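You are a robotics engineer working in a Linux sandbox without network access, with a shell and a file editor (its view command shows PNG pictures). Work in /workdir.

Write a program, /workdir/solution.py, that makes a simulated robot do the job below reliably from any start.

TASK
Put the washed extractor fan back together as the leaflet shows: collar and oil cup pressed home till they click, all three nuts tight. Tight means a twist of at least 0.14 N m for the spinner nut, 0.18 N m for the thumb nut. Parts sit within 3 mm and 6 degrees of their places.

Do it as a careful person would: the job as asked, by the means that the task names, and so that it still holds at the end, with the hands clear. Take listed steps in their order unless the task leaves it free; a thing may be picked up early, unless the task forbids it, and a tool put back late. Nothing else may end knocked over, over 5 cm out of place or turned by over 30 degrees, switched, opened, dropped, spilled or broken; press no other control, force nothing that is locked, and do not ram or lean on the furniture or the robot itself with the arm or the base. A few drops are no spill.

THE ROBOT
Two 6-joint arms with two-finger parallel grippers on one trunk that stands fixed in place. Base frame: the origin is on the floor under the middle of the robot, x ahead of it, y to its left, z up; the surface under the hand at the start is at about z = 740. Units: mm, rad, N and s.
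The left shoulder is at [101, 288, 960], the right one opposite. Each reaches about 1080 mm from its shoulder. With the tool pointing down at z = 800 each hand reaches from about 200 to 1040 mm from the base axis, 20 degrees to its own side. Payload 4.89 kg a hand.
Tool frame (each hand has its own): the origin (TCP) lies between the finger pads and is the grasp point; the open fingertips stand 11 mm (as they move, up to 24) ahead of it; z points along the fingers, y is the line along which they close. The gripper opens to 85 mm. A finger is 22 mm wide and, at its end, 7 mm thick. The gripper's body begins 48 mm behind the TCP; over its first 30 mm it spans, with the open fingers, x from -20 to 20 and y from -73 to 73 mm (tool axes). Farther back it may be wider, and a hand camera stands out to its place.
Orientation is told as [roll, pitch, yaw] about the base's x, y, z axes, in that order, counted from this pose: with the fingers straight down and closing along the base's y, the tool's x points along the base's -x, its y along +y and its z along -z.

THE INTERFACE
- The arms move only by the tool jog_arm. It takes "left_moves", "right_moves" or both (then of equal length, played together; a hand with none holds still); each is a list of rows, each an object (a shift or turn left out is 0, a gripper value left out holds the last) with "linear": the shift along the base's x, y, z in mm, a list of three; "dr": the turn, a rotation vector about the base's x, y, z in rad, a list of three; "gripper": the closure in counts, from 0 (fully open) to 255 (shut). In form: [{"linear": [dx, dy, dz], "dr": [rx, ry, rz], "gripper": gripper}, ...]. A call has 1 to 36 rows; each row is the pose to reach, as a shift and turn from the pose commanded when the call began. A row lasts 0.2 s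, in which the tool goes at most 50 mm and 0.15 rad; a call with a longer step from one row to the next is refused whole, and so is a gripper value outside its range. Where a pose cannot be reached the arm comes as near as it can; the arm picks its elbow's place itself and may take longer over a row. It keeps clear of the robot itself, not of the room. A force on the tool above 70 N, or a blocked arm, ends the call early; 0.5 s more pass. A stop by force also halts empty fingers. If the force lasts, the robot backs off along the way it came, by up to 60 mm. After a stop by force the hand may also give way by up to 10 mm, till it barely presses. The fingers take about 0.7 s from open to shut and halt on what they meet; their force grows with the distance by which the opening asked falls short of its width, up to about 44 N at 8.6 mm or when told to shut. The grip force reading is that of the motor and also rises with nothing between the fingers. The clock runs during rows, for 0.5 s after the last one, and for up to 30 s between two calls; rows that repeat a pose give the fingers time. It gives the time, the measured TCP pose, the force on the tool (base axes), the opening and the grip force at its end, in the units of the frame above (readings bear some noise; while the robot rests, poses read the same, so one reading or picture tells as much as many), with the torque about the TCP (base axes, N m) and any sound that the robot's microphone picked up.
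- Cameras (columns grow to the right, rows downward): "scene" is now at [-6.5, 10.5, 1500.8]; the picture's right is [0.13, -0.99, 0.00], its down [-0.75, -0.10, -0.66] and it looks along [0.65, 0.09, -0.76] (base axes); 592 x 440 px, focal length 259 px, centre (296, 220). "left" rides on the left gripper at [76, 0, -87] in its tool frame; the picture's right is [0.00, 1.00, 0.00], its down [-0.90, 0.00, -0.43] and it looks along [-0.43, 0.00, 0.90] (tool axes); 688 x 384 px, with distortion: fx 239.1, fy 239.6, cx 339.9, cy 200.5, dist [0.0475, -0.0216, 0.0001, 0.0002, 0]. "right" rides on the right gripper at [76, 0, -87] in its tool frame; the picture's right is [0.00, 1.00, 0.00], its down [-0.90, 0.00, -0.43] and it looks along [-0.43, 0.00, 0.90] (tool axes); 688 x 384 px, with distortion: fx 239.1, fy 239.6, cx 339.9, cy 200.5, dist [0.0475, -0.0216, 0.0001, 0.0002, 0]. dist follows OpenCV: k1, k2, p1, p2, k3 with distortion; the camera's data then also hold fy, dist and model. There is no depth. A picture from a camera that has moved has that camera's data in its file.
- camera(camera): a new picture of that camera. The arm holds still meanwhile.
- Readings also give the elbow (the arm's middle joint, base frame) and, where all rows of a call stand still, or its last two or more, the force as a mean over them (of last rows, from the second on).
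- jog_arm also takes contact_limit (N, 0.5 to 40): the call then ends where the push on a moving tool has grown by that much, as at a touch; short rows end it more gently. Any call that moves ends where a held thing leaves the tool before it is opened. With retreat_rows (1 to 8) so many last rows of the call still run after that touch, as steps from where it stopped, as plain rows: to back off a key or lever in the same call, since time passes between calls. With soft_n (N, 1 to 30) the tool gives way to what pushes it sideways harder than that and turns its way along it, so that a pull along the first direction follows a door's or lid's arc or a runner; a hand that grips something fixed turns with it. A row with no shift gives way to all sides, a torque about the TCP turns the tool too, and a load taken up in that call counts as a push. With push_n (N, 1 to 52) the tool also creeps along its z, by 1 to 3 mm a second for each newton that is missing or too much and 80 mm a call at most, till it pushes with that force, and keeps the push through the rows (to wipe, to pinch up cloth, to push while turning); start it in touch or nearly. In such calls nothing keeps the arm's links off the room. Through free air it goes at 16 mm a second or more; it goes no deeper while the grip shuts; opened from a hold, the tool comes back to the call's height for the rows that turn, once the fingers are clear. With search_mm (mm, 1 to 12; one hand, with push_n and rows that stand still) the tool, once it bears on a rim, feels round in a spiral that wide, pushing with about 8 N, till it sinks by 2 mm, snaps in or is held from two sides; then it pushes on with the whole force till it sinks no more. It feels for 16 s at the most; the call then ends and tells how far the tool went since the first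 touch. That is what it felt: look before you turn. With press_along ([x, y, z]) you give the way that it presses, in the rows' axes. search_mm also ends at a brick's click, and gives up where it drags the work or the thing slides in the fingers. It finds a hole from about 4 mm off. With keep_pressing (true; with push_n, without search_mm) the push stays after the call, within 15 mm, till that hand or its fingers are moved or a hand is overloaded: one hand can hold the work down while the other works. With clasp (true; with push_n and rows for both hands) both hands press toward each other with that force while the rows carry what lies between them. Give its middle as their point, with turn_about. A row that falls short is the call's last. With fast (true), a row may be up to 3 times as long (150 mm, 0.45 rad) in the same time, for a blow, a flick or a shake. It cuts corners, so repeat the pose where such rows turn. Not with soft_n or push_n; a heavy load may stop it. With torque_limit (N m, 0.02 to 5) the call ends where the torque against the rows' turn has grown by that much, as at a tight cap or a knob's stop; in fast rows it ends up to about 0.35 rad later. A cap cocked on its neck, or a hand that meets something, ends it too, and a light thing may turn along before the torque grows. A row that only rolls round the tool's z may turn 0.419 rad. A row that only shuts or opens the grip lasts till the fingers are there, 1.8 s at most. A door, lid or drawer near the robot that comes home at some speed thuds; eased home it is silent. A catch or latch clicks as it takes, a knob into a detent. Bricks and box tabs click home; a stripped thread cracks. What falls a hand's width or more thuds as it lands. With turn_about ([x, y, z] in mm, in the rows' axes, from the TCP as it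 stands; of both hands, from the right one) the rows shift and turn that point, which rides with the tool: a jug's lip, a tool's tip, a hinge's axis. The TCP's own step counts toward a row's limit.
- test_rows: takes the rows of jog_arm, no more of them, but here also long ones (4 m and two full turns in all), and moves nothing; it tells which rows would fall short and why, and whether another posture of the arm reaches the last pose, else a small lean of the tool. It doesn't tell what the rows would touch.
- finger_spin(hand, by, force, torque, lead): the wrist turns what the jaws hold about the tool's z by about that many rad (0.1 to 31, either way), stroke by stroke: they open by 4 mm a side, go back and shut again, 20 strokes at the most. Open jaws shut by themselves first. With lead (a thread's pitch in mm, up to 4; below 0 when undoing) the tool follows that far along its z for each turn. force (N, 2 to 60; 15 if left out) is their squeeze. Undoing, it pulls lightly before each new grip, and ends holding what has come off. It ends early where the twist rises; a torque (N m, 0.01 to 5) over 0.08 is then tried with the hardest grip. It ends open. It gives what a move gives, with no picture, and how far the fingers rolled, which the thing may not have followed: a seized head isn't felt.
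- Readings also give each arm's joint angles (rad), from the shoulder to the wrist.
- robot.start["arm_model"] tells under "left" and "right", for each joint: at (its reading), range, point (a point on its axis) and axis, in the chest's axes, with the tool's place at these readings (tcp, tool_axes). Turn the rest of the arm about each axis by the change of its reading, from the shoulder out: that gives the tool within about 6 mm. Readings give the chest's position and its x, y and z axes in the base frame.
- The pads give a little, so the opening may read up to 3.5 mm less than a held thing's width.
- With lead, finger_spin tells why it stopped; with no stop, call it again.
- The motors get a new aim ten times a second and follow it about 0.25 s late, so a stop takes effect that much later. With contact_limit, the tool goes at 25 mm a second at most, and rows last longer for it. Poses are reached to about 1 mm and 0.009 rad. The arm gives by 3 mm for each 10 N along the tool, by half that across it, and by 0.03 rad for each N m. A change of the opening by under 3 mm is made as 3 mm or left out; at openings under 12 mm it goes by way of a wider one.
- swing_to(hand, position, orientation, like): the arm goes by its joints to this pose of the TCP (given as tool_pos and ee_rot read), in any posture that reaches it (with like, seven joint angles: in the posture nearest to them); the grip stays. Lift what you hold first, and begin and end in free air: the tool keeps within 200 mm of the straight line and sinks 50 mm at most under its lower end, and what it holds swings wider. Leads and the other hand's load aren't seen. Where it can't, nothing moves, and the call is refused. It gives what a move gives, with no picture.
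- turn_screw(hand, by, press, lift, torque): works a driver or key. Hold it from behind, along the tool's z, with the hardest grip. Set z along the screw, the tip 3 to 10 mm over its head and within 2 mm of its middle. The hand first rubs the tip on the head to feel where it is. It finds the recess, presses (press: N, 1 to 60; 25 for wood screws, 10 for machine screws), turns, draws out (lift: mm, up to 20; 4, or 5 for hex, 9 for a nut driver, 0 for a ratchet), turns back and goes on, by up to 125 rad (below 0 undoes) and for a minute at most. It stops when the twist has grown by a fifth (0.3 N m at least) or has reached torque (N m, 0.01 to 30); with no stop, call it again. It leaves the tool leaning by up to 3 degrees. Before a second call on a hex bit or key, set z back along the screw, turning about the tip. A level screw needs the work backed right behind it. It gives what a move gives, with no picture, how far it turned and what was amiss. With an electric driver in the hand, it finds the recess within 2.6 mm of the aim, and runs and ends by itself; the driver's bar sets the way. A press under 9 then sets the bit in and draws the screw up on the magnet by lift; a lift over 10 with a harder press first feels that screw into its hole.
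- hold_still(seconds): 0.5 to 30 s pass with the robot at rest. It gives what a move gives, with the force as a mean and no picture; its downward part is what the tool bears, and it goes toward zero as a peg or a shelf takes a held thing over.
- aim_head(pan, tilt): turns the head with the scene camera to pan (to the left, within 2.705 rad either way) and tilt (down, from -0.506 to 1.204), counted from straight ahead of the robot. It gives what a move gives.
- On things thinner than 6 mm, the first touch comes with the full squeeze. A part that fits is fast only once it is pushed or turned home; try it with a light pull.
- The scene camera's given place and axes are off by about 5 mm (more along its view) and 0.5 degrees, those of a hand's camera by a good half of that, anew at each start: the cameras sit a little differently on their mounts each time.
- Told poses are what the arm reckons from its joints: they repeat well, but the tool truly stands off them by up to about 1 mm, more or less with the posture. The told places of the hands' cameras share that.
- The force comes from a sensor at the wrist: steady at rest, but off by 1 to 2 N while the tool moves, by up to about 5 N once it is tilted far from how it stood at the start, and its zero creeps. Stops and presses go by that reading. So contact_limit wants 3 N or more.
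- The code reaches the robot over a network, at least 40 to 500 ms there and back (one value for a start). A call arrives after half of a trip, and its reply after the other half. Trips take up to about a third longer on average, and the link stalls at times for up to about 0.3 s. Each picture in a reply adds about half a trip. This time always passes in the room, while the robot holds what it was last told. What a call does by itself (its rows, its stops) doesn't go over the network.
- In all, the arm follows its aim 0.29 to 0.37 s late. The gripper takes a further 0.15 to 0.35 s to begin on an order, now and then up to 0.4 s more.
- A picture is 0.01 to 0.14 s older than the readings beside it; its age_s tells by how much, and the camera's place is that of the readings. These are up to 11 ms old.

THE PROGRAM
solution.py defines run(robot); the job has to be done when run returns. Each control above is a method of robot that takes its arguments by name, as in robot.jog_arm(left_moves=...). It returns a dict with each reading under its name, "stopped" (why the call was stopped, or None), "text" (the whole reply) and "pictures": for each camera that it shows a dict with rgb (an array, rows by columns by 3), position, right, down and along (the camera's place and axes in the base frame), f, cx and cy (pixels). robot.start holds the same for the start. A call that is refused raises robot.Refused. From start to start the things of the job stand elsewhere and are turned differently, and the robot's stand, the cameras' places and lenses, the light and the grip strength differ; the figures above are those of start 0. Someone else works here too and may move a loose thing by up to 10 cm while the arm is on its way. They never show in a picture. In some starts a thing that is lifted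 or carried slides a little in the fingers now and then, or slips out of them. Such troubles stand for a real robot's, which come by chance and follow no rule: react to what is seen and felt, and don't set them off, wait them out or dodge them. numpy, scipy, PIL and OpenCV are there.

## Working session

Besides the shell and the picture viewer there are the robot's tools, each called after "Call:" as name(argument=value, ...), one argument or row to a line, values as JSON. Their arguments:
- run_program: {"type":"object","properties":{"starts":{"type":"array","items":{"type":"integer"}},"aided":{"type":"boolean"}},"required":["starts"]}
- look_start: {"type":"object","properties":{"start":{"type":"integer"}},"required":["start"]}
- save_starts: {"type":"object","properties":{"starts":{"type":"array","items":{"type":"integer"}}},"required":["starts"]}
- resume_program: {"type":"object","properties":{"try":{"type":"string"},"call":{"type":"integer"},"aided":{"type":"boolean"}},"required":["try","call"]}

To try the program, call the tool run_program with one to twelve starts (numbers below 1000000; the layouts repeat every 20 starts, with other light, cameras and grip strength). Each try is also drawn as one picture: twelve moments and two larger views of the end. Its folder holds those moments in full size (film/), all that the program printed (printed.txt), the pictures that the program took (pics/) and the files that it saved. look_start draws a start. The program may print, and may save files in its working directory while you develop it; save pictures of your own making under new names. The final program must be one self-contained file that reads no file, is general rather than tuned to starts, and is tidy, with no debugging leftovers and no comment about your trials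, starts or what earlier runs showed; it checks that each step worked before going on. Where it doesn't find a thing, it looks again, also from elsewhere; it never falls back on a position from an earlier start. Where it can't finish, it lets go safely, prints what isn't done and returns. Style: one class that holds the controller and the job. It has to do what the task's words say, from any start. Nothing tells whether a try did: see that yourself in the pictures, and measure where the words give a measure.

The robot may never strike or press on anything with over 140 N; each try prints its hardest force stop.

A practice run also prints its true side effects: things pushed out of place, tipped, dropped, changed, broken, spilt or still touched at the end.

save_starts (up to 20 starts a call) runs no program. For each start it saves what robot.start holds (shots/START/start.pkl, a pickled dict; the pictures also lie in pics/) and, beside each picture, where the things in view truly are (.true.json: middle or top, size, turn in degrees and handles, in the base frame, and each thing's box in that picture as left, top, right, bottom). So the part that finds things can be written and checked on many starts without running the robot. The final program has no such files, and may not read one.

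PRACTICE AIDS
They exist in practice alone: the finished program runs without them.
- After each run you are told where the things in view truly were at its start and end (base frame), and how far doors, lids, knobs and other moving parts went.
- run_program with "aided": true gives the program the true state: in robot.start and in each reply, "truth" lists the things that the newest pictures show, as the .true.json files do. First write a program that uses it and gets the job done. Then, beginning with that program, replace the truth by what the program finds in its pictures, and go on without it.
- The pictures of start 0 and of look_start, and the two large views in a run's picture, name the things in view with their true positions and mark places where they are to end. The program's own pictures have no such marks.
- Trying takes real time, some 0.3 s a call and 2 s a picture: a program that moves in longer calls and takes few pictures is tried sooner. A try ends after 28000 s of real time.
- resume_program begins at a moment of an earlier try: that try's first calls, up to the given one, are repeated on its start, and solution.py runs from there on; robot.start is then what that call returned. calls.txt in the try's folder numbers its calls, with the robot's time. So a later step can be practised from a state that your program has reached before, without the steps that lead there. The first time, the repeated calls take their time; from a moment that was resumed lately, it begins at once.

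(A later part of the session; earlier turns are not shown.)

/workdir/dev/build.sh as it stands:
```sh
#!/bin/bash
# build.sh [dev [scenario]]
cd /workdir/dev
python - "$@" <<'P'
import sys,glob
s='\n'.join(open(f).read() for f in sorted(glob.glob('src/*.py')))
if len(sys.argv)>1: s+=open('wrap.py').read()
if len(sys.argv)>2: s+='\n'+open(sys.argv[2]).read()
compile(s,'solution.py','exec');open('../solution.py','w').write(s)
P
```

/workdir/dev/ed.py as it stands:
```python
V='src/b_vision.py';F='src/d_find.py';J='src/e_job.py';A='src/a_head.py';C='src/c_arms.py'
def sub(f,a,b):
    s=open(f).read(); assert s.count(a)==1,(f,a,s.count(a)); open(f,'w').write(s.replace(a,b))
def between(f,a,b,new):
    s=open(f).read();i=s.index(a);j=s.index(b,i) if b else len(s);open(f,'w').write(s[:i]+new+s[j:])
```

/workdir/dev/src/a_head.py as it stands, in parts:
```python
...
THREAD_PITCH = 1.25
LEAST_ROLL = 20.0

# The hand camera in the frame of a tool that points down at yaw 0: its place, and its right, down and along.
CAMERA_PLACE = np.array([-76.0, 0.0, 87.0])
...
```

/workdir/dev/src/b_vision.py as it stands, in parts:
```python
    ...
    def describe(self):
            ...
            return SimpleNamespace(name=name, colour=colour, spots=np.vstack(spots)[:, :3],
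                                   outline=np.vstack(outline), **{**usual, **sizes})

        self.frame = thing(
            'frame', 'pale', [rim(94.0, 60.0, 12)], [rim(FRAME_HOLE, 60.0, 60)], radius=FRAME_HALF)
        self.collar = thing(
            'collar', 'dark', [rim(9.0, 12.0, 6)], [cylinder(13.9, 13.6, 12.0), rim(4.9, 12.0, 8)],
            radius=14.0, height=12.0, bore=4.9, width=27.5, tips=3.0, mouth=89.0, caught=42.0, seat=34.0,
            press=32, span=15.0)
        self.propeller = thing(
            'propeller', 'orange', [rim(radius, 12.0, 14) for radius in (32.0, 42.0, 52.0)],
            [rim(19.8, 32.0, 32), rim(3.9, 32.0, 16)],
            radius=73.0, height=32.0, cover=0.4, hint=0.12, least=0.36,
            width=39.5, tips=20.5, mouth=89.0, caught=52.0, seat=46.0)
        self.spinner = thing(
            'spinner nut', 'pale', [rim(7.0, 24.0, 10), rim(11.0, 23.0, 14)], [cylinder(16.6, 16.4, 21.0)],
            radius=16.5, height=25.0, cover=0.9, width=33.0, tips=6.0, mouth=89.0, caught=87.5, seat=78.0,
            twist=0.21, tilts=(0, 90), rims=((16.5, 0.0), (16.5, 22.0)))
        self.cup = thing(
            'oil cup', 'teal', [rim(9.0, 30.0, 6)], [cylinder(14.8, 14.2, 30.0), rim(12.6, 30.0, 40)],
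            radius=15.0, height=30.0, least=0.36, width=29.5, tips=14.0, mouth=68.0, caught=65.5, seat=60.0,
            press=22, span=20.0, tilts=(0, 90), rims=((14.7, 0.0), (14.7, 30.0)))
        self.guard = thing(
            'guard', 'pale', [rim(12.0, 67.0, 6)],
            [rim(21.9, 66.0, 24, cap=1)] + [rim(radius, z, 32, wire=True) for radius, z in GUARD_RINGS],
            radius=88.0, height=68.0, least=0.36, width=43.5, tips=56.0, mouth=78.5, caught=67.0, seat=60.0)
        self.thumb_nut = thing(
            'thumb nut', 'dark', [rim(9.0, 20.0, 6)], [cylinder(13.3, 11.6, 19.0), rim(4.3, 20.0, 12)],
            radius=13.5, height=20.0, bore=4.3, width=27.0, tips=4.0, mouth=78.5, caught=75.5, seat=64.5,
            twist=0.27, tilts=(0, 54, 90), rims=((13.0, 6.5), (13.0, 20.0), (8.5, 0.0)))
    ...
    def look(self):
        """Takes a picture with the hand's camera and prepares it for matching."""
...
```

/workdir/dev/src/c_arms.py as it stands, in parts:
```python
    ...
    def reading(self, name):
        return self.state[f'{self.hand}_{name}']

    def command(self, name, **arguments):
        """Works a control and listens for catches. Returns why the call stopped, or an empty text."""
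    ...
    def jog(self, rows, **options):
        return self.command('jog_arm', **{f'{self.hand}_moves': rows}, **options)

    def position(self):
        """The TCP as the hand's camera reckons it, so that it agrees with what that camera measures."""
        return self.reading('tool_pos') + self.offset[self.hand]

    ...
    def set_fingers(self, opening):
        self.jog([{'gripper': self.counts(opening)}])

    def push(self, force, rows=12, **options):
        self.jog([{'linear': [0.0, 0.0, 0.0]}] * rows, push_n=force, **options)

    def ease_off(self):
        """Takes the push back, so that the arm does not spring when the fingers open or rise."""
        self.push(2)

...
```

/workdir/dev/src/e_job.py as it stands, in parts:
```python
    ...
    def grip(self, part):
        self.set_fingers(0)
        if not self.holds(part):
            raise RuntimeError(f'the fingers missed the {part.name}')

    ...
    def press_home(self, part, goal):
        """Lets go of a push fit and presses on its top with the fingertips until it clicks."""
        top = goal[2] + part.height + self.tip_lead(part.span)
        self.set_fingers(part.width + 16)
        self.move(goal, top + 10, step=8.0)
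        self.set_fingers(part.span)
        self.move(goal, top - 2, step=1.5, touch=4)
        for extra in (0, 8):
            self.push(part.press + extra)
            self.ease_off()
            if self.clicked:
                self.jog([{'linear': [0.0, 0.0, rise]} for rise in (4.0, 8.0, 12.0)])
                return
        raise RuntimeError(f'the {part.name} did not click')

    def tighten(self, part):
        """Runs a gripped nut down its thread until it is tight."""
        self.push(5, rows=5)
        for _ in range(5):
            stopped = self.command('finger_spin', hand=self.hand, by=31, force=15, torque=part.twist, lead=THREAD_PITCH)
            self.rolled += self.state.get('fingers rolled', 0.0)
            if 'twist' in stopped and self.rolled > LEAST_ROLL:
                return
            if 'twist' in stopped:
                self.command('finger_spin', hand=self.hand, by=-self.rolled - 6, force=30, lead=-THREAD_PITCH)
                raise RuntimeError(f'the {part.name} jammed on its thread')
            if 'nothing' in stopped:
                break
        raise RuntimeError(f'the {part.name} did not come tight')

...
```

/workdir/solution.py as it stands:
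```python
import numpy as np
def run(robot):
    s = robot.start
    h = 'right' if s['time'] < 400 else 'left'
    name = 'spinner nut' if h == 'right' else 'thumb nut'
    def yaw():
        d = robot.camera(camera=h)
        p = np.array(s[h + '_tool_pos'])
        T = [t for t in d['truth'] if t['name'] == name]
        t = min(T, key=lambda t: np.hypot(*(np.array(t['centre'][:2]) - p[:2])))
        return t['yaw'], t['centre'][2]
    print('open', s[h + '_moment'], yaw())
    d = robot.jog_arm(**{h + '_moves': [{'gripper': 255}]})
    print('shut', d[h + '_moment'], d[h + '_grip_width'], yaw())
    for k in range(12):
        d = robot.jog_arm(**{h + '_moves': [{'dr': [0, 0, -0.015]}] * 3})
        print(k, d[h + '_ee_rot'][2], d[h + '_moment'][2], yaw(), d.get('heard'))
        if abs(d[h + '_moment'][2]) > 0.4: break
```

Call:
resume_program(
  try="032_start62",
  call=125,
  aided=true,
)

```text
start 62: the program ran to its end; ended at 224 s after 27 calls; force stops 1, the hardest at 70 N; side effects: none; picture: runs/034_start62/film.png
truly, at the start (base frame, mm): fan frame middle [596.0, 95.0, 785.0], turned -85.0 degrees; fan propeller middle [663.0, -196.0, 756.0], turned -33.0 degrees; fan guard middle [718.0, 361.0, 774.0], turned -83.0 degrees; shaft collar middle [758.0, -29.0, 746.0], turned -107.0 degrees; spinner nut middle [426.0, 89.0, 753.0], turned -75.0 degrees; oil cup middle [404.0, -274.0, 755.0], turned -36.0 degrees; thumb nut middle [464.0, 290.0, 750.0], turned 90.0 degrees; thumb nut middle [362.0, 76.0, 750.0], turned 41.0 degrees; brass nut middle [507.0, 560.0, 749.0], turned -90.0 degrees; brass nut middle [587.0, 560.0, 749.0], turned -90.0 degrees; cross bar middle [547.0, 630.0, 748.0], turned 0.0 degrees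; leaflet middle [891.0, -10.0, 873.0], turned -90.0 degrees; radish round middle [422.0, 746.0, 757.0], turned -90.0 degrees
truly, at the end (base frame, mm): fan frame middle [596.0, 95.0, 785.0], turned -85.0 degrees; fan propeller middle [662.0, -194.0, 756.0], turned -36.0 degrees; fan guard middle [718.0, 361.0, 774.0], turned -83.0 degrees; shaft collar middle [596.0, 95.0, 780.0], turned -107.0 degrees; spinner nut middle [426.0, 89.0, 753.0], turned -75.0 degrees; oil cup middle [404.0, -274.0, 755.0], turned -36.0 degrees; thumb nut middle [464.0, 290.0, 750.0], turned 90.0 degrees; thumb nut middle [362.0, 76.0, 750.0], turned 41.0 degrees; brass nut middle [507.0, 560.0, 749.0], turned -90.0 degrees; brass nut middle [587.0, 560.0, 749.0], turned -90.0 degrees; cross bar middle [547.0, 630.0, 748.0], turned 0.0 degrees; leaflet middle [891.0, -10.0, 873.0], turned -90.0 degrees; radish round middle [422.0, 746.0, 757.0], turned -90.0 degrees; press tub middle [547.0, 820.0, 799.0], turned -90.0 degrees; small cutting board middle [422.0, 820.0, 743.0], turned -90.0 degrees; pressing plate middle [675.0, 820.0, 760.0], turned -90.0 degrees
open [-0.01, -0.01, 0.02] (-75.0, 753.0)
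shut [-0.02, -0.03, 0.01] 0.0 (-75.0, 753.0)
0 -0.018 0.01 (-75.0, 753.0) None
1 -0.026 0.01 (-75.0, 753.0) None
2 -0.044 0.01 (-75.0, 753.0) None
3 -0.061 0.01 (-75.0, 753.0) None
4 -0.077 0.01 (-75.0, 753.0) None
5 -0.091 0.0 (-75.0, 753.0) None
6 -0.106 0.0 (-75.0, 753.0) None
7 -0.115 0.01 (-75.0, 753.0) None
8 -0.133 0.01 (-75.0, 753.0) None
9 -0.152 0.02 (-75.0, 753.0) None
10 -0.161 0.02 (-75.0, 753.0) None
11 -0.18 0.01 (-75.0, 753.0) None
```

Call:
resume_program(
  try="032_start62",
  call=228,
  aided=true,
)

```text
start 62: the program ran to its end; ended at 395 s after 27 calls; force stops 0; side effects: none; picture: runs/035_start62/film.png
truly, at the start (base frame, mm): fan frame middle [596.0, 95.0, 785.0], turned -85.0 degrees; fan propeller middle [663.0, -196.0, 756.0], turned -33.0 degrees; fan guard middle [718.0, 361.0, 774.0], turned -83.0 degrees; shaft collar middle [758.0, -29.0, 746.0], turned -107.0 degrees; spinner nut middle [426.0, 89.0, 753.0], turned -75.0 degrees; oil cup middle [404.0, -274.0, 755.0], turned -36.0 degrees; thumb nut middle [464.0, 290.0, 750.0], turned 90.0 degrees; thumb nut middle [362.0, 76.0, 750.0], turned 41.0 degrees; brass nut middle [507.0, 560.0, 749.0], turned -90.0 degrees; brass nut middle [587.0, 560.0, 749.0], turned -90.0 degrees; cross bar middle [547.0, 630.0, 748.0], turned 0.0 degrees; leaflet middle [891.0, -10.0, 873.0], turned -90.0 degrees; radish round middle [422.0, 746.0, 757.0], turned -90.0 degrees
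truly, at the end (base frame, mm): fan frame middle [596.0, 95.0, 785.0], turned -85.0 degrees; fan propeller middle [662.0, -194.0, 756.0], turned -36.0 degrees; fan guard middle [596.0, 95.0, 834.0], turned -85.0 degrees; shaft collar middle [596.0, 95.0, 780.0], turned -107.0 degrees; spinner nut middle [426.0, 89.0, 753.0], turned -75.0 degrees; oil cup middle [517.0, 0.0, 815.0], turned -37.0 degrees; thumb nut middle [464.0, 290.0, 750.0], turned 90.0 degrees; thumb nut middle [760.0, 55.0, 753.0], turned -100.0 degrees; leaflet middle [891.0, -10.0, 873.0], turned -90.0 degrees; omelette dish middle [512.0, -525.0, 758.0], turned 110.0 degrees; chestnut dish middle [512.0, -440.0, 758.0], turned -50.0 degrees; fish cake dish middle [512.0, -610.0, 758.0], turned 30.0 degrees; roe dish middle [597.0, -525.0, 758.0], turned -130.0 degrees; lotus root dish middle [597.0, -440.0, 758.0], turned -170.0 degrees; bean dish middle [597.0, -610.0, 758.0], turned -90.0 degrees; pea dish middle [682.0, -525.0, 758.0], turned -10.0 degrees
open [0.0, -0.07, -0.01] (-75.0, 753.0)
shut [-0.03, -0.08, 0.0] 0.0 (-75.0, 753.0)
0 -0.984 -0.01 (-75.0, 753.0) None
1 -1.0 -0.01 (-75.0, 753.0) None
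2 -1.014 -0.02 (-75.0, 753.0) None
3 -1.03 -0.02 (-75.0, 753.0) None
4 -1.045 -0.01 (-75.0, 753.0) None
5 -1.061 -0.01 (-75.0, 753.0) None
6 -1.07 0.0 (-75.0, 753.0) None
7 -1.089 0.0 (-75.0, 753.0) None
8 -1.105 0.0 (-75.0, 753.0) None
9 -1.121 -0.01 (-75.0, 753.0) None
10 -1.131 -0.01 (-75.0, 753.0) None
11 -1.15 0.0 (-75.0, 753.0) None
```

```bash
cd /workdir/dev; python - <<'E'
from ed import *
sub(J,'''        for extra in (0, 8):
            self.push(part.press + extra)
            self.ease_off()
            if self.clicked:
                self.jog([{'linear': [0.0, 0.0, rise]} for rise in (4.0, 8.0, 12.0)])
                return
        raise RuntimeError(f'the {part.name} did not click')
''','''        for extra in (0, 6, 14):
            self.push(part.press + extra)
            if self.clicked:
                break
        self.ease_off()
        self.jog([{'linear': [0.0, 0.0, rise]} for rise in (4.0, 8.0, 12.0)])
        if not self.clicked:
            raise RuntimeError(f'the {part.name} did not click')
''')
sub(V,"press=32, span=15.0","press=26, span=15.0")
sub(V,"press=22, span=20.0","press=18, span=20.0")
E
cat > sc8.py <<'E'
def _scenario(j,spy):
    tighten=j.tighten
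    def t(part):
        tighten(part)
        def yaw():
            j.look();p=j.position()
            T=min([t for t in spy.truth if t['name']==part.name],key=lambda t:np.hypot(*(np.array(t['centre'][:2])-p[:2])))
            return T['yaw']
        m0=j.reading('moment')[2];j.set_fingers(0);out=[(round(j.reading('moment')[2]-m0,2),yaw())]
        for k in range(10):
            j.jog([{'dr':[0,0,-0.012]}]*3);m=j.reading('moment')[2]-m0;out.append((round(m,2),yaw()))
            if abs(m)>part.twist+0.1: break
        print('TWIST',part.name,out)
    j.tighten=t
E
./build.sh dev sc8.py
```

```text
(no output)
```

Call:
run_program(
  starts=[70,71,72],
  aided=true,
)

```text
start 70: the program ran to its end; ended at 952 s after 310 calls; force stops 0; side effects: none; picture: runs/036_start70/film.png
truly, at the start (base frame, mm): fan frame middle [657.0, -50.0, 785.0], turned -90.0 degrees; fan propeller middle [613.0, -361.0, 756.0], turned -172.0 degrees; fan guard middle [736.0, 289.0, 774.0], turned 68.0 degrees; shaft collar middle [478.0, 46.0, 746.0], turned -130.0 degrees; spinner nut middle [512.0, -86.0, 753.0], turned 169.0 degrees; oil cup middle [527.0, -245.0, 755.0], turned -157.0 degrees; thumb nut middle [723.0, 102.0, 750.0], turned 90.0 degrees; thumb nut middle [419.0, 156.0, 750.0], turned 36.0 degrees; brass nut middle [637.0, 460.0, 749.0], turned -90.0 degrees; brass nut middle [557.0, 460.0, 749.0], turned -90.0 degrees; cross bar middle [597.0, 530.0, 748.0], turned 0.0 degrees; chestnut dish middle [562.0, -540.0, 758.0], turned -50.0 degrees; lotus root dish middle [647.0, -540.0, 758.0], turned -170.0 degrees
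truly, at the end (base frame, mm): fan frame middle [656.0, -50.0, 785.0], turned -90.0 degrees; fan propeller middle [656.0, -53.0, 802.0], turned -172.0 degrees; fan guard middle [656.0, -50.0, 834.0], turned 90.0 degrees; spinner nut middle [656.0, -50.0, 831.0], turned 169.0 degrees; oil cup middle [569.0, -137.0, 815.0], turned -159.0 degrees; thumb nut middle [566.0, 40.0, 815.0], turned 148.0 degrees; thumb nut middle [746.0, -140.0, 815.0], turned 10.0 degrees; chestnut dish middle [562.0, -540.0, 758.0], turned -50.0 degrees; brass nut middle [557.0, 460.0, 749.0], turned -90.0 degrees; radish round middle [472.0, 646.0, 757.0], turned -90.0 degrees; omelette dish middle [562.0, -625.0, 758.0], turned 110.0 degrees; cross bar middle [597.0, 530.0, 748.0], turned 0.0 degrees; lotus root dish middle [647.0, -540.0, 758.0], turned -170.0 degrees; brass nut middle [637.0, 460.0, 749.0], turned -90.0 degrees; roe dish middle [647.0, -625.0, 758.0], turned -130.0 degrees; fish cake dish middle [562.0, -710.0, 758.0], turned 30.0 degrees
TWIST spinner nut [(0.01, 176.0), (0.23, 175.0), (0.24, 175.0), (0.23, 174.0), (0.23, 173.0), (0.23, 172.0), (0.24, 172.0), (0.25, 171.0), (0.24, 171.0), (0.23, 170.0), (0.23, 169.0)]
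TWIST thumb nut [(0.08, 13.0), (0.14, 13.0), (0.3, 13.0), (0.22, 13.0), (0.29, 12.0), (0.17, 12.0), (0.23, 11.0), (0.23, 11.0), (0.28, 11.0), (0.31, 10.0), (0.25, 10.0)]
TWIST thumb nut [(0.08, 152.0), (0.04, 152.0), (0.27, 151.0), (0.09, 151.0), (0.21, 151.0), (0.13, 150.0), (0.36, 150.0), (0.22, 150.0), (0.28, 149.0), (0.3, 149.0), (0.32, 148.0)]

start 71: the program ran to its end; ended at 1060 s after 391 calls; force stops 0; side effects: none; picture: runs/036_start71/film.png
truly, at the start (base frame, mm): fan frame middle [583.0, -3.0, 785.0], turned -91.0 degrees; fan propeller middle [700.0, -327.0, 756.0], turned 99.0 degrees; fan guard middle [715.0, 295.0, 774.0], turned -164.0 degrees; shaft collar middle [417.0, -208.0, 746.0], turned -63.0 degrees; spinner nut middle [571.0, -266.0, 753.0], turned -10.0 degrees; oil cup middle [622.0, -192.0, 755.0], turned -21.0 degrees; thumb nut middle [421.0, 48.0, 750.0], turned -102.0 degrees; thumb nut middle [585.0, 137.0, 750.0], turned 92.0 degrees; chestnut dish middle [512.0, -490.0, 758.0], turned -50.0 degrees; lotus root dish middle [597.0, -490.0, 758.0], turned -170.0 degrees; prawn dish middle [682.0, -490.0, 758.0], turned 70.0 degrees; omelette dish middle [512.0, -575.0, 758.0], turned 110.0 degrees; roe dish middle [597.0, -575.0, 758.0], turned -130.0 degrees; brass nut middle [507.0, 510.0, 749.0], turned -90.0 degrees; brass nut middle [587.0, 510.0, 749.0], turned -90.0 degrees; pea dish middle [682.0, -575.0, 758.0], turned -10.0 degrees
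truly, at the end (base frame, mm): fan frame middle [582.0, -2.0, 785.0], turned -91.0 degrees; fan propeller middle [580.0, -2.0, 802.0], turned 99.0 degrees; fan guard middle [582.0, -2.0, 834.0], turned -91.0 degrees; spinner nut middle [582.0, -2.0, 831.0], turned -11.0 degrees; oil cup middle [493.0, -87.0, 815.0], turned -163.0 degrees; thumb nut middle [670.0, -94.0, 815.0], turned -129.0 degrees; thumb nut middle [494.0, 90.0, 815.0], turned 164.0 degrees; chestnut dish middle [512.0, -490.0, 758.0], turned -50.0 degrees; omelette dish middle [512.0, -575.0, 758.0], turned 110.0 degrees; brass nut middle [507.0, 510.0, 749.0], turned -90.0 degrees; cross bar middle [547.0, 580.0, 748.0], turned 0.0 degrees; lotus root dish middle [597.0, -490.0, 758.0], turned -170.0 degrees; brass nut middle [587.0, 510.0, 749.0], turned -90.0 degrees; roe dish middle [597.0, -575.0, 758.0], turned -130.0 degrees; fish cake dish middle [512.0, -660.0, 758.0], turned 30.0 degrees; bean dish middle [597.0, -660.0, 758.0], turned -90.0 degrees
TWIST spinner nut [(0.12, -10.0), (0.23, -11.0), (0.45, -11.0)]
EVENT 144 403.9 thud stopped in row 4 (right hand): the held thing left the tool; the commanded pose  [494.9, -87.4, 897.2]
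Mishap: stopped in row 4 (right hand): the held thing left the tool; the commanded pose is now the measured one.
TWIST thumb nut [(0.08, -126.0), (0.09, -126.0), (0.28, -126.0), (0.17, -127.0), (0.26, -127.0), (0.29, -127.0), (0.05, -128.0), (0.19, -128.0), (0.33, -128.0), (0.18, -129.0), (0.22, -129.0)]
TWIST thumb nut [(-0.04, 168.0), (0.15, 168.0), (0.09, 168.0), (0.08, 167.0), (0.16, 167.0), (0.11, 166.0), (0.21, 166.0), (0.12, 166.0), (0.19, 165.0), (0.23, 165.0), (0.27, 164.0)]

start 72: the program ran to its end; ended at 990 s after 308 calls; force stops 0; side effects: none; picture: runs/036_start72/film.png
truly, at the start (base frame, mm): fan frame middle [634.0, -3.0, 785.0], turned 6.0 degrees; fan propeller middle [680.0, -273.0, 756.0], turned -126.0 degrees; fan guard middle [658.0, 240.0, 774.0], turned -178.0 degrees; shaft collar middle [378.0, -81.0, 746.0], turned -178.0 degrees; spinner nut middle [429.0, -120.0, 753.0], turned -78.0 degrees; oil cup middle [427.0, -281.0, 755.0], turned -34.0 degrees; thumb nut middle [371.0, 259.0, 750.0], turned -94.0 degrees; thumb nut middle [325.0, 143.0, 750.0], turned 56.0 degrees; brass nut middle [507.0, 460.0, 749.0], turned -90.0 degrees; brass nut middle [587.0, 460.0, 749.0], turned -90.0 degrees; cross bar middle [547.0, 530.0, 748.0], turned 0.0 degrees; leaflet middle [899.0, -150.0, 873.0], turned -90.0 degrees
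truly, at the end (base frame, mm): fan frame middle [633.0, -3.0, 785.0], turned 6.0 degrees; fan propeller middle [635.0, -5.0, 802.0], turned -126.0 degrees; fan guard middle [633.0, -2.0, 834.0], turned -174.0 degrees; shaft collar middle [633.0, -3.0, 780.0], turned -178.0 degrees; spinner nut middle [633.0, -3.0, 831.0], turned -77.0 degrees; oil cup middle [729.0, -81.0, 815.0], turned -32.0 degrees; thumb nut middle [714.0, 96.0, 815.0], turned -116.0 degrees; thumb nut middle [553.0, -101.0, 815.0], turned 36.0 degrees; chestnut dish middle [512.0, -540.0, 758.0], turned -50.0 degrees; brass nut middle [507.0, 460.0, 749.0], turned -90.0 degrees; cross bar middle [547.0, 530.0, 748.0], turned 0.0 degrees; omelette dish middle [512.0, -625.0, 758.0], turned 110.0 degrees; lotus root dish middle [597.0, -540.0, 758.0], turned -170.0 degrees; brass nut middle [587.0, 460.0, 749.0], turned -90.0 degrees; radish round middle [422.0, 646.0, 757.0], turned -90.0 degrees; roe dish middle [597.0, -625.0, 758.0], turned -130.0 degrees
TWIST spinner nut [(0.0, -71.0), (0.21, -71.0), (0.24, -72.0), (0.25, -73.0), (0.26, -73.0), (0.27, -74.0), (0.26, -74.0), (0.26, -75.0), (0.26, -76.0), (0.26, -77.0), (0.25, -77.0)]
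TWIST thumb nut [(-0.1, -112.0), (0.17, -112.0), (0.07, -113.0), (0.12, -113.0), (0.02, -113.0), (0.04, -113.0), (0.11, -114.0), (0.09, -114.0), (0.11, -115.0), (0.06, -115.0), (0.13, -115.0)]
TWIST thumb nut [(0.0, 40.0), (0.17, 40.0), (0.1, 40.0), (0.2, 39.0), (0.22, 39.0), (0.21, 38.0), (0.15, 38.0), (0.18, 38.0), (0.23, 37.0), (0.29, 37.0), (0.25, 36.0)]
```

```bash
cd /workdir/dev; cat > sc8.py <<'E'
def _scenario(j,spy):
    tighten=j.tighten;n=[0]
    def t(part):
        tighten(part);n[0]+=1
        def yaw():
            j.look();p=j.position()
            T=min([t for t in spy.truth if t['name']==part.name],key=lambda t:np.hypot(*(np.array(t['centre'][:2])-p[:2])))
            return T['yaw']
        def mom():
            v=[]
            for _ in range(5): j.command('hold_still',seconds=0.5);v.append(j.reading('moment')[2])
            return np.mean(v),np.std(v)
        m0,s0=mom();y0=yaw();j.set_fingers(0);m,s=mom();out=['open sd %.2f'%s0,'shut %.2f~%.2f %d'%(m-m0,s,yaw()-y0)]
        sign=1 if n[0]==3 else -1
        for k in range(14):
            j.jog([{'dr':[0,0,sign*0.04]},{'dr':[0,0,sign*0.08]},{'dr':[0,0,sign*0.08]}]);h=j.state.get('heard');mm=j.reading('moment')[2]-m0;m,s=mom();m-=m0
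            out.append('%d: %.2f/%.2f~%.2f%s'%((yaw()-y0+180)%360-180,mm,m,s,h or ''))
            if abs(m)>0.9 or h: break
        print('TWIST',part.name,sign,' | '.join(out))
    j.tighten=t
E
./build.sh dev sc8.py; grep -h "finger_spin" ../runs/032_start6[0-3]/log.txt | sed -E 's/.*(torque.: 0.2[17]).*w ([0-9.]+) (.*)/\1 \3/' | cut -c1-100 | paste - - - | cut -c1-200
```

```text
torque': 0.21 None None 17.802	torque': 0.21 None None 15.708	torque': 0.21 the twist at the wrist rose to the torque asked for None 4.014
torque': 0.27 None None 18.675	torque': 0.27 None None 15.708	torque': 0.27 the twist at the wrist rose to the torque asked for None 3.56
torque': 0.27 None None 18.5	torque': 0.27 None None 15.708	torque': 0.27 the twist at the wrist rose to the torque asked for None 3.56
torque': 0.21 None None 17.977	torque': 0.21 None None 15.708	torque': 0.21 the twist at the wrist rose to the torque asked for None 3.997
torque': 0.27 None None 18.675	torque': 0.27 None None 15.708	torque': 0.27 the twist at the wrist rose to the torque asked for None 3.543
torque': 0.27 None None 19.024	torque': 0.27 None None 15.708	torque': 0.27 the twist at the wrist rose to the torque asked for None 3.159
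torque': 0.21 None None 17.802	torque': 0.21 None None 15.708	torque': 0.21 the twist at the wrist rose to the torque asked for None 3.962
torque': 0.27 None None 18.675	torque': 0.27 None None 15.708	torque': 0.27 the twist at the wrist rose to the torque asked for None 3.508
torque': 0.27 None None 18.5	torque': 0.27 None None 15.708	torque': 0.27 the twist at the wrist rose to the torque asked for None 3.77
torque': 0.21 None None 17.802	torque': 0.21 None None 15.708	torque': 0.21 the twist at the wrist rose to the torque asked for None 3.962
torque': 0.27 None None 18.675	torque': 0.27 None None 15.708	torque': 0.27 the twist at the wrist rose to the torque asked for None 3.508
torque': 0.27 None None 18.675	torque': 0.27 None None 15.708	torque': 0.27 the twist at the wrist rose to the torque asked for None 3.508
```

Call:
run_program(
  starts=[72,71],
  aided=true,
)

```text
start 72: the program ran to its end; ended at 1293 s after 569 calls; force stops 0; side effects: none; picture: runs/037_start72/film.png
truly, at the start (base frame, mm): fan frame middle [634.0, -3.0, 785.0], turned 6.0 degrees; fan propeller middle [680.0, -273.0, 756.0], turned -126.0 degrees; fan guard middle [658.0, 240.0, 774.0], turned -178.0 degrees; shaft collar middle [378.0, -81.0, 746.0], turned -178.0 degrees; spinner nut middle [429.0, -120.0, 753.0], turned -78.0 degrees; oil cup middle [427.0, -281.0, 755.0], turned -34.0 degrees; thumb nut middle [371.0, 259.0, 750.0], turned -94.0 degrees; thumb nut middle [325.0, 143.0, 750.0], turned 56.0 degrees; brass nut middle [507.0, 460.0, 749.0], turned -90.0 degrees; brass nut middle [587.0, 460.0, 749.0], turned -90.0 degrees; cross bar middle [547.0, 530.0, 748.0], turned 0.0 degrees; leaflet middle [899.0, -150.0, 873.0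], turned -90.0 degrees
truly, at the end (base frame, mm): fan frame middle [633.0, -3.0, 785.0], turned 6.0 degrees; fan propeller middle [635.0, -5.0, 802.0], turned -126.0 degrees; fan guard middle [634.0, -3.0, 834.0], turned -174.0 degrees; spinner nut middle [633.0, -3.0, 831.0], turned -78.0 degrees; oil cup middle [728.0, -81.0, 815.0], turned -30.0 degrees; thumb nut middle [714.0, 96.0, 815.0], turned -128.0 degrees; thumb nut middle [553.0, -101.0, 815.0], turned 92.0 degrees; chestnut dish middle [512.0, -540.0, 758.0], turned -50.0 degrees; brass nut middle [507.0, 460.0, 749.0], turned -90.0 degrees; cross bar middle [547.0, 530.0, 748.0], turned 0.0 degrees; omelette dish middle [512.0, -625.0, 758.0], turned 110.0 degrees; lotus root dish middle [597.0, -540.0, 758.0], turned -170.0 degrees; brass nut middle [587.0, 460.0, 749.0], turned -90.0 degrees; radish round middle [422.0, 646.0, 757.0], turned -90.0 degrees; roe dish middle [597.0, -625.0, 758.0], turned -130.0 degrees; fish cake dish middle [512.0, -710.0, 758.0], turned 30.0 degrees
TWIST spinner nut -1 open sd 0.00 | shut 0.00~0.00 0 | -4: 0.23/0.19~0.04 | -7: 0.35/0.28~0.04 | -7: 0.35/0.19~0.04 | -7: 0.26/0.15~0.04 | -6: 0.09/-0.08~0.10 | -7: 0.31/0.23~0.05 | -7: 0.57/0.36~0.06 | -7: 0.46/0.31~0.03 | -7: 0.36/0.26~0.05 | -7: 0.30/0.16~0.02 | -7: 0.19/0.09~0.01 | -6: 0.31/0.15~0.07 | -7: 0.62/0.48~0.13 | -7: 0.51/0.36~0.04
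TWIST thumb nut -1 open sd 0.00 | shut -0.06~0.08 1 | -3: 0.27/0.04~0.04 | -6: 0.30/0.07~0.06 | -9: 0.38/0.13~0.06 | -12: 0.46/0.19~0.06 | -13: 0.30/0.10~0.04 | -13: 0.27/0.11~0.02 | -13: 0.16/0.04~0.02 | -14: 0.22/0.03~0.04 | -13: 0.17/-0.02~0.06 | -14: 0.35/0.08~0.07 | -14: 0.39/0.20~0.03 | -15: 0.37/0.15~0.02 | -15: 0.29/0.11~0.05 | -15: 0.24/-0.00~0.02
TWIST thumb nut 1 open sd 0.00 | shut 0.04~0.06 0 | 4: -0.16/-0.07~0.04 | 8: -0.15/-0.05~0.06 | 12: -0.22/-0.07~0.04 | 17: -0.20/-0.03~0.04 | 22: -0.13/-0.02~0.04 | 26: -0.10/-0.02~0.02 | 31: -0.08/-0.05~0.00 | 35: -0.05/-0.04~0.00 | 40: -0.03/-0.02~0.00 | 44: -0.03/-0.02~0.00 | 49: -0.03/-0.02~0.00 | 54: -0.04/-0.03~0.00 | 58: -0.05/-0.02~0.00 | 63: -0.04/-0.03~0.00

start 71: the program ran to its end; ended at 1233 s after 583 calls; force stops 0; side effects: none; picture: runs/037_start71/film.png
truly, at the start (base frame, mm): fan frame middle [583.0, -3.0, 785.0], turned -91.0 degrees; fan propeller middle [700.0, -327.0, 756.0], turned 99.0 degrees; fan guard middle [715.0, 295.0, 774.0], turned -164.0 degrees; shaft collar middle [417.0, -208.0, 746.0], turned -63.0 degrees; spinner nut middle [571.0, -266.0, 753.0], turned -10.0 degrees; oil cup middle [622.0, -192.0, 755.0], turned -21.0 degrees; thumb nut middle [421.0, 48.0, 750.0], turned -102.0 degrees; thumb nut middle [585.0, 137.0, 750.0], turned 92.0 degrees; chestnut dish middle [512.0, -490.0, 758.0], turned -50.0 degrees; lotus root dish middle [597.0, -490.0, 758.0], turned -170.0 degrees; prawn dish middle [682.0, -490.0, 758.0], turned 70.0 degrees; omelette dish middle [512.0, -575.0, 758.0], turned 110.0 degrees; roe dish middle [597.0, -575.0, 758.0], turned -130.0 degrees; brass nut middle [507.0, 510.0, 749.0], turned -90.0 degrees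; brass nut middle [587.0, 510.0, 749.0], turned -90.0 degrees; pea dish middle [682.0, -575.0, 758.0], turned -10.0 degrees
truly, at the end (base frame, mm): fan frame middle [582.0, -2.0, 785.0], turned -91.0 degrees; fan propeller middle [580.0, -2.0, 802.0], turned 102.0 degrees; fan guard middle [583.0, -2.0, 834.0], turned -91.0 degrees; spinner nut middle [582.0, -2.0, 831.0], turned -12.0 degrees; oil cup middle [493.0, -87.0, 815.0], turned -15.0 degrees; thumb nut middle [670.0, -94.0, 815.0], turned 37.0 degrees; thumb nut middle [494.0, 90.0, 815.0], turned -135.0 degrees; chestnut dish middle [512.0, -490.0, 758.0], turned -50.0 degrees; omelette dish middle [512.0, -575.0, 758.0], turned 110.0 degrees; brass nut middle [507.0, 510.0, 749.0], turned -90.0 degrees; cross bar middle [547.0, 580.0, 748.0], turned 0.0 degrees; lotus root dish middle [597.0, -490.0, 758.0], turned -170.0 degrees; brass nut middle [587.0, 510.0, 749.0], turned -90.0 degrees; roe dish middle [597.0, -575.0, 758.0], turned -130.0 degrees; fish cake dish middle [512.0, -660.0, 758.0], turned 30.0 degrees; bean dish middle [597.0, -660.0, 758.0], turned -90.0 degrees
TWIST spinner nut -1 open sd 0.00 | shut 0.00~0.00 0 | -4: 0.24/0.24~0.02 | -8: 0.46/0.32~0.06 | -8: 0.35/0.22~0.02 | -8: 0.19/0.16~0.01 | -8: 0.09/-0.12~0.08 | -8: 0.42/0.22~0.02 | -8: 0.64/0.55~0.05 | -8: 0.54/0.45~0.07 | -8: 0.36/0.27~0.05 | -8: 0.25/0.18~0.03 | -8: 0.15/0.12~0.00 | -8: 0.28/0.13~0.08 | -8: 0.65/0.39~0.09 | -8: 0.53/0.46~0.05
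TWIST thumb nut -1 open sd 0.00 | shut -0.02~0.05 0 | -3: 0.43/0.07~0.05 | -6: 0.47/0.17~0.05 | -10: 0.17/0.21~0.05 | -13: 0.40/0.19~0.06 | -13: 0.34/0.18~0.08 | -14: 0.37/0.07~0.07 | -14: 0.16/0.04~0.08 | -13: 0.15/-0.07~0.03 | -13: 0.16/-0.05~0.07 | -14: 0.31/0.12~0.06 | -14: 0.59/0.24~0.08 | -15: 0.31/0.11~0.06 | -15: 0.23/0.09~0.07 | -15: 0.16/0.03~0.04
TWIST thumb nut 1 open sd 0.00 | shut 0.01~0.06 0 | 5: -0.24/-0.01~0.07 | 9: -0.16/0.02~0.04 | 13: -0.14/-0.02~0.03 | 18: -0.01/-0.01~0.00 | 23: -0.04/-0.01~0.00 | 27: -0.05/-0.03~0.00 | 32: -0.02/-0.01~0.00 | 36: -0.02/0.00~0.00 | 41: -0.01/-0.00~0.00 | 45: -0.00/-0.00~0.01 | 50: 0.01/0.01~0.00 | 54: -0.00/-0.01~0.00 | 59: 0.02/0.02~0.00 | 64: -0.02/-0.01~0.00
```

```bash
cd /workdir/dev; python - <<'E'
from ed import *
sub(J,'''        """Runs a gripped nut down its thread until it is tight."""
''','''        """Runs a gripped nut down its thread until it is tight, then nips it up with the hardest grip."""
''')
sub(J,'''            if 'twist' in stopped and self.rolled > LEAST_ROLL:
                return
''','''            if 'twist' in stopped and self.rolled > LEAST_ROLL:
                self.command('finger_spin', hand=self.hand, by=NIP, force=60, torque=1.6 * part.twist)
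                return
''')
sub(A,"LEAST_ROLL = 20.0\n","LEAST_ROLL = 20.0\nNIP = 0.35\n")
E
cat > sc8.py <<'E'
def _scenario(j,spy):
    tighten=j.tighten;command=j.command;Y=[]
    def yaw(name):
        j.look();p=j.position()
        T=min([t for t in spy.truth if t['name']==name],key=lambda t:np.hypot(*(np.array(t['centre'][:2])-p[:2])))
        return T['yaw']
    def t(part):
        Y.clear()
        def c(name,**k):
            if k.get('by')==NIP: Y.append(yaw(part.name))
            r=command(name,**k)
            if k.get('by')==NIP: Y.append(yaw(part.name));Y.append((j.state.get('fingers rolled'),r[:30],j.state.get('heard')))
            return r
        j.command=c;tighten(part);j.command=command
        j.set_fingers(0)
        j.jog([{'dr':[0,0,-0.04*k]} for k in range(1,12)]);y=yaw(part.name)
        w=lambda a:(a+180)%360-180
        print('TWIST',part.name,'nip',w(Y[1]-Y[0]),'left',w(y-Y[1]),Y[2],j.state.get('heard'))
    j.tighten=t
E
./build.sh dev sc8.py
```

```text
(no output)
```

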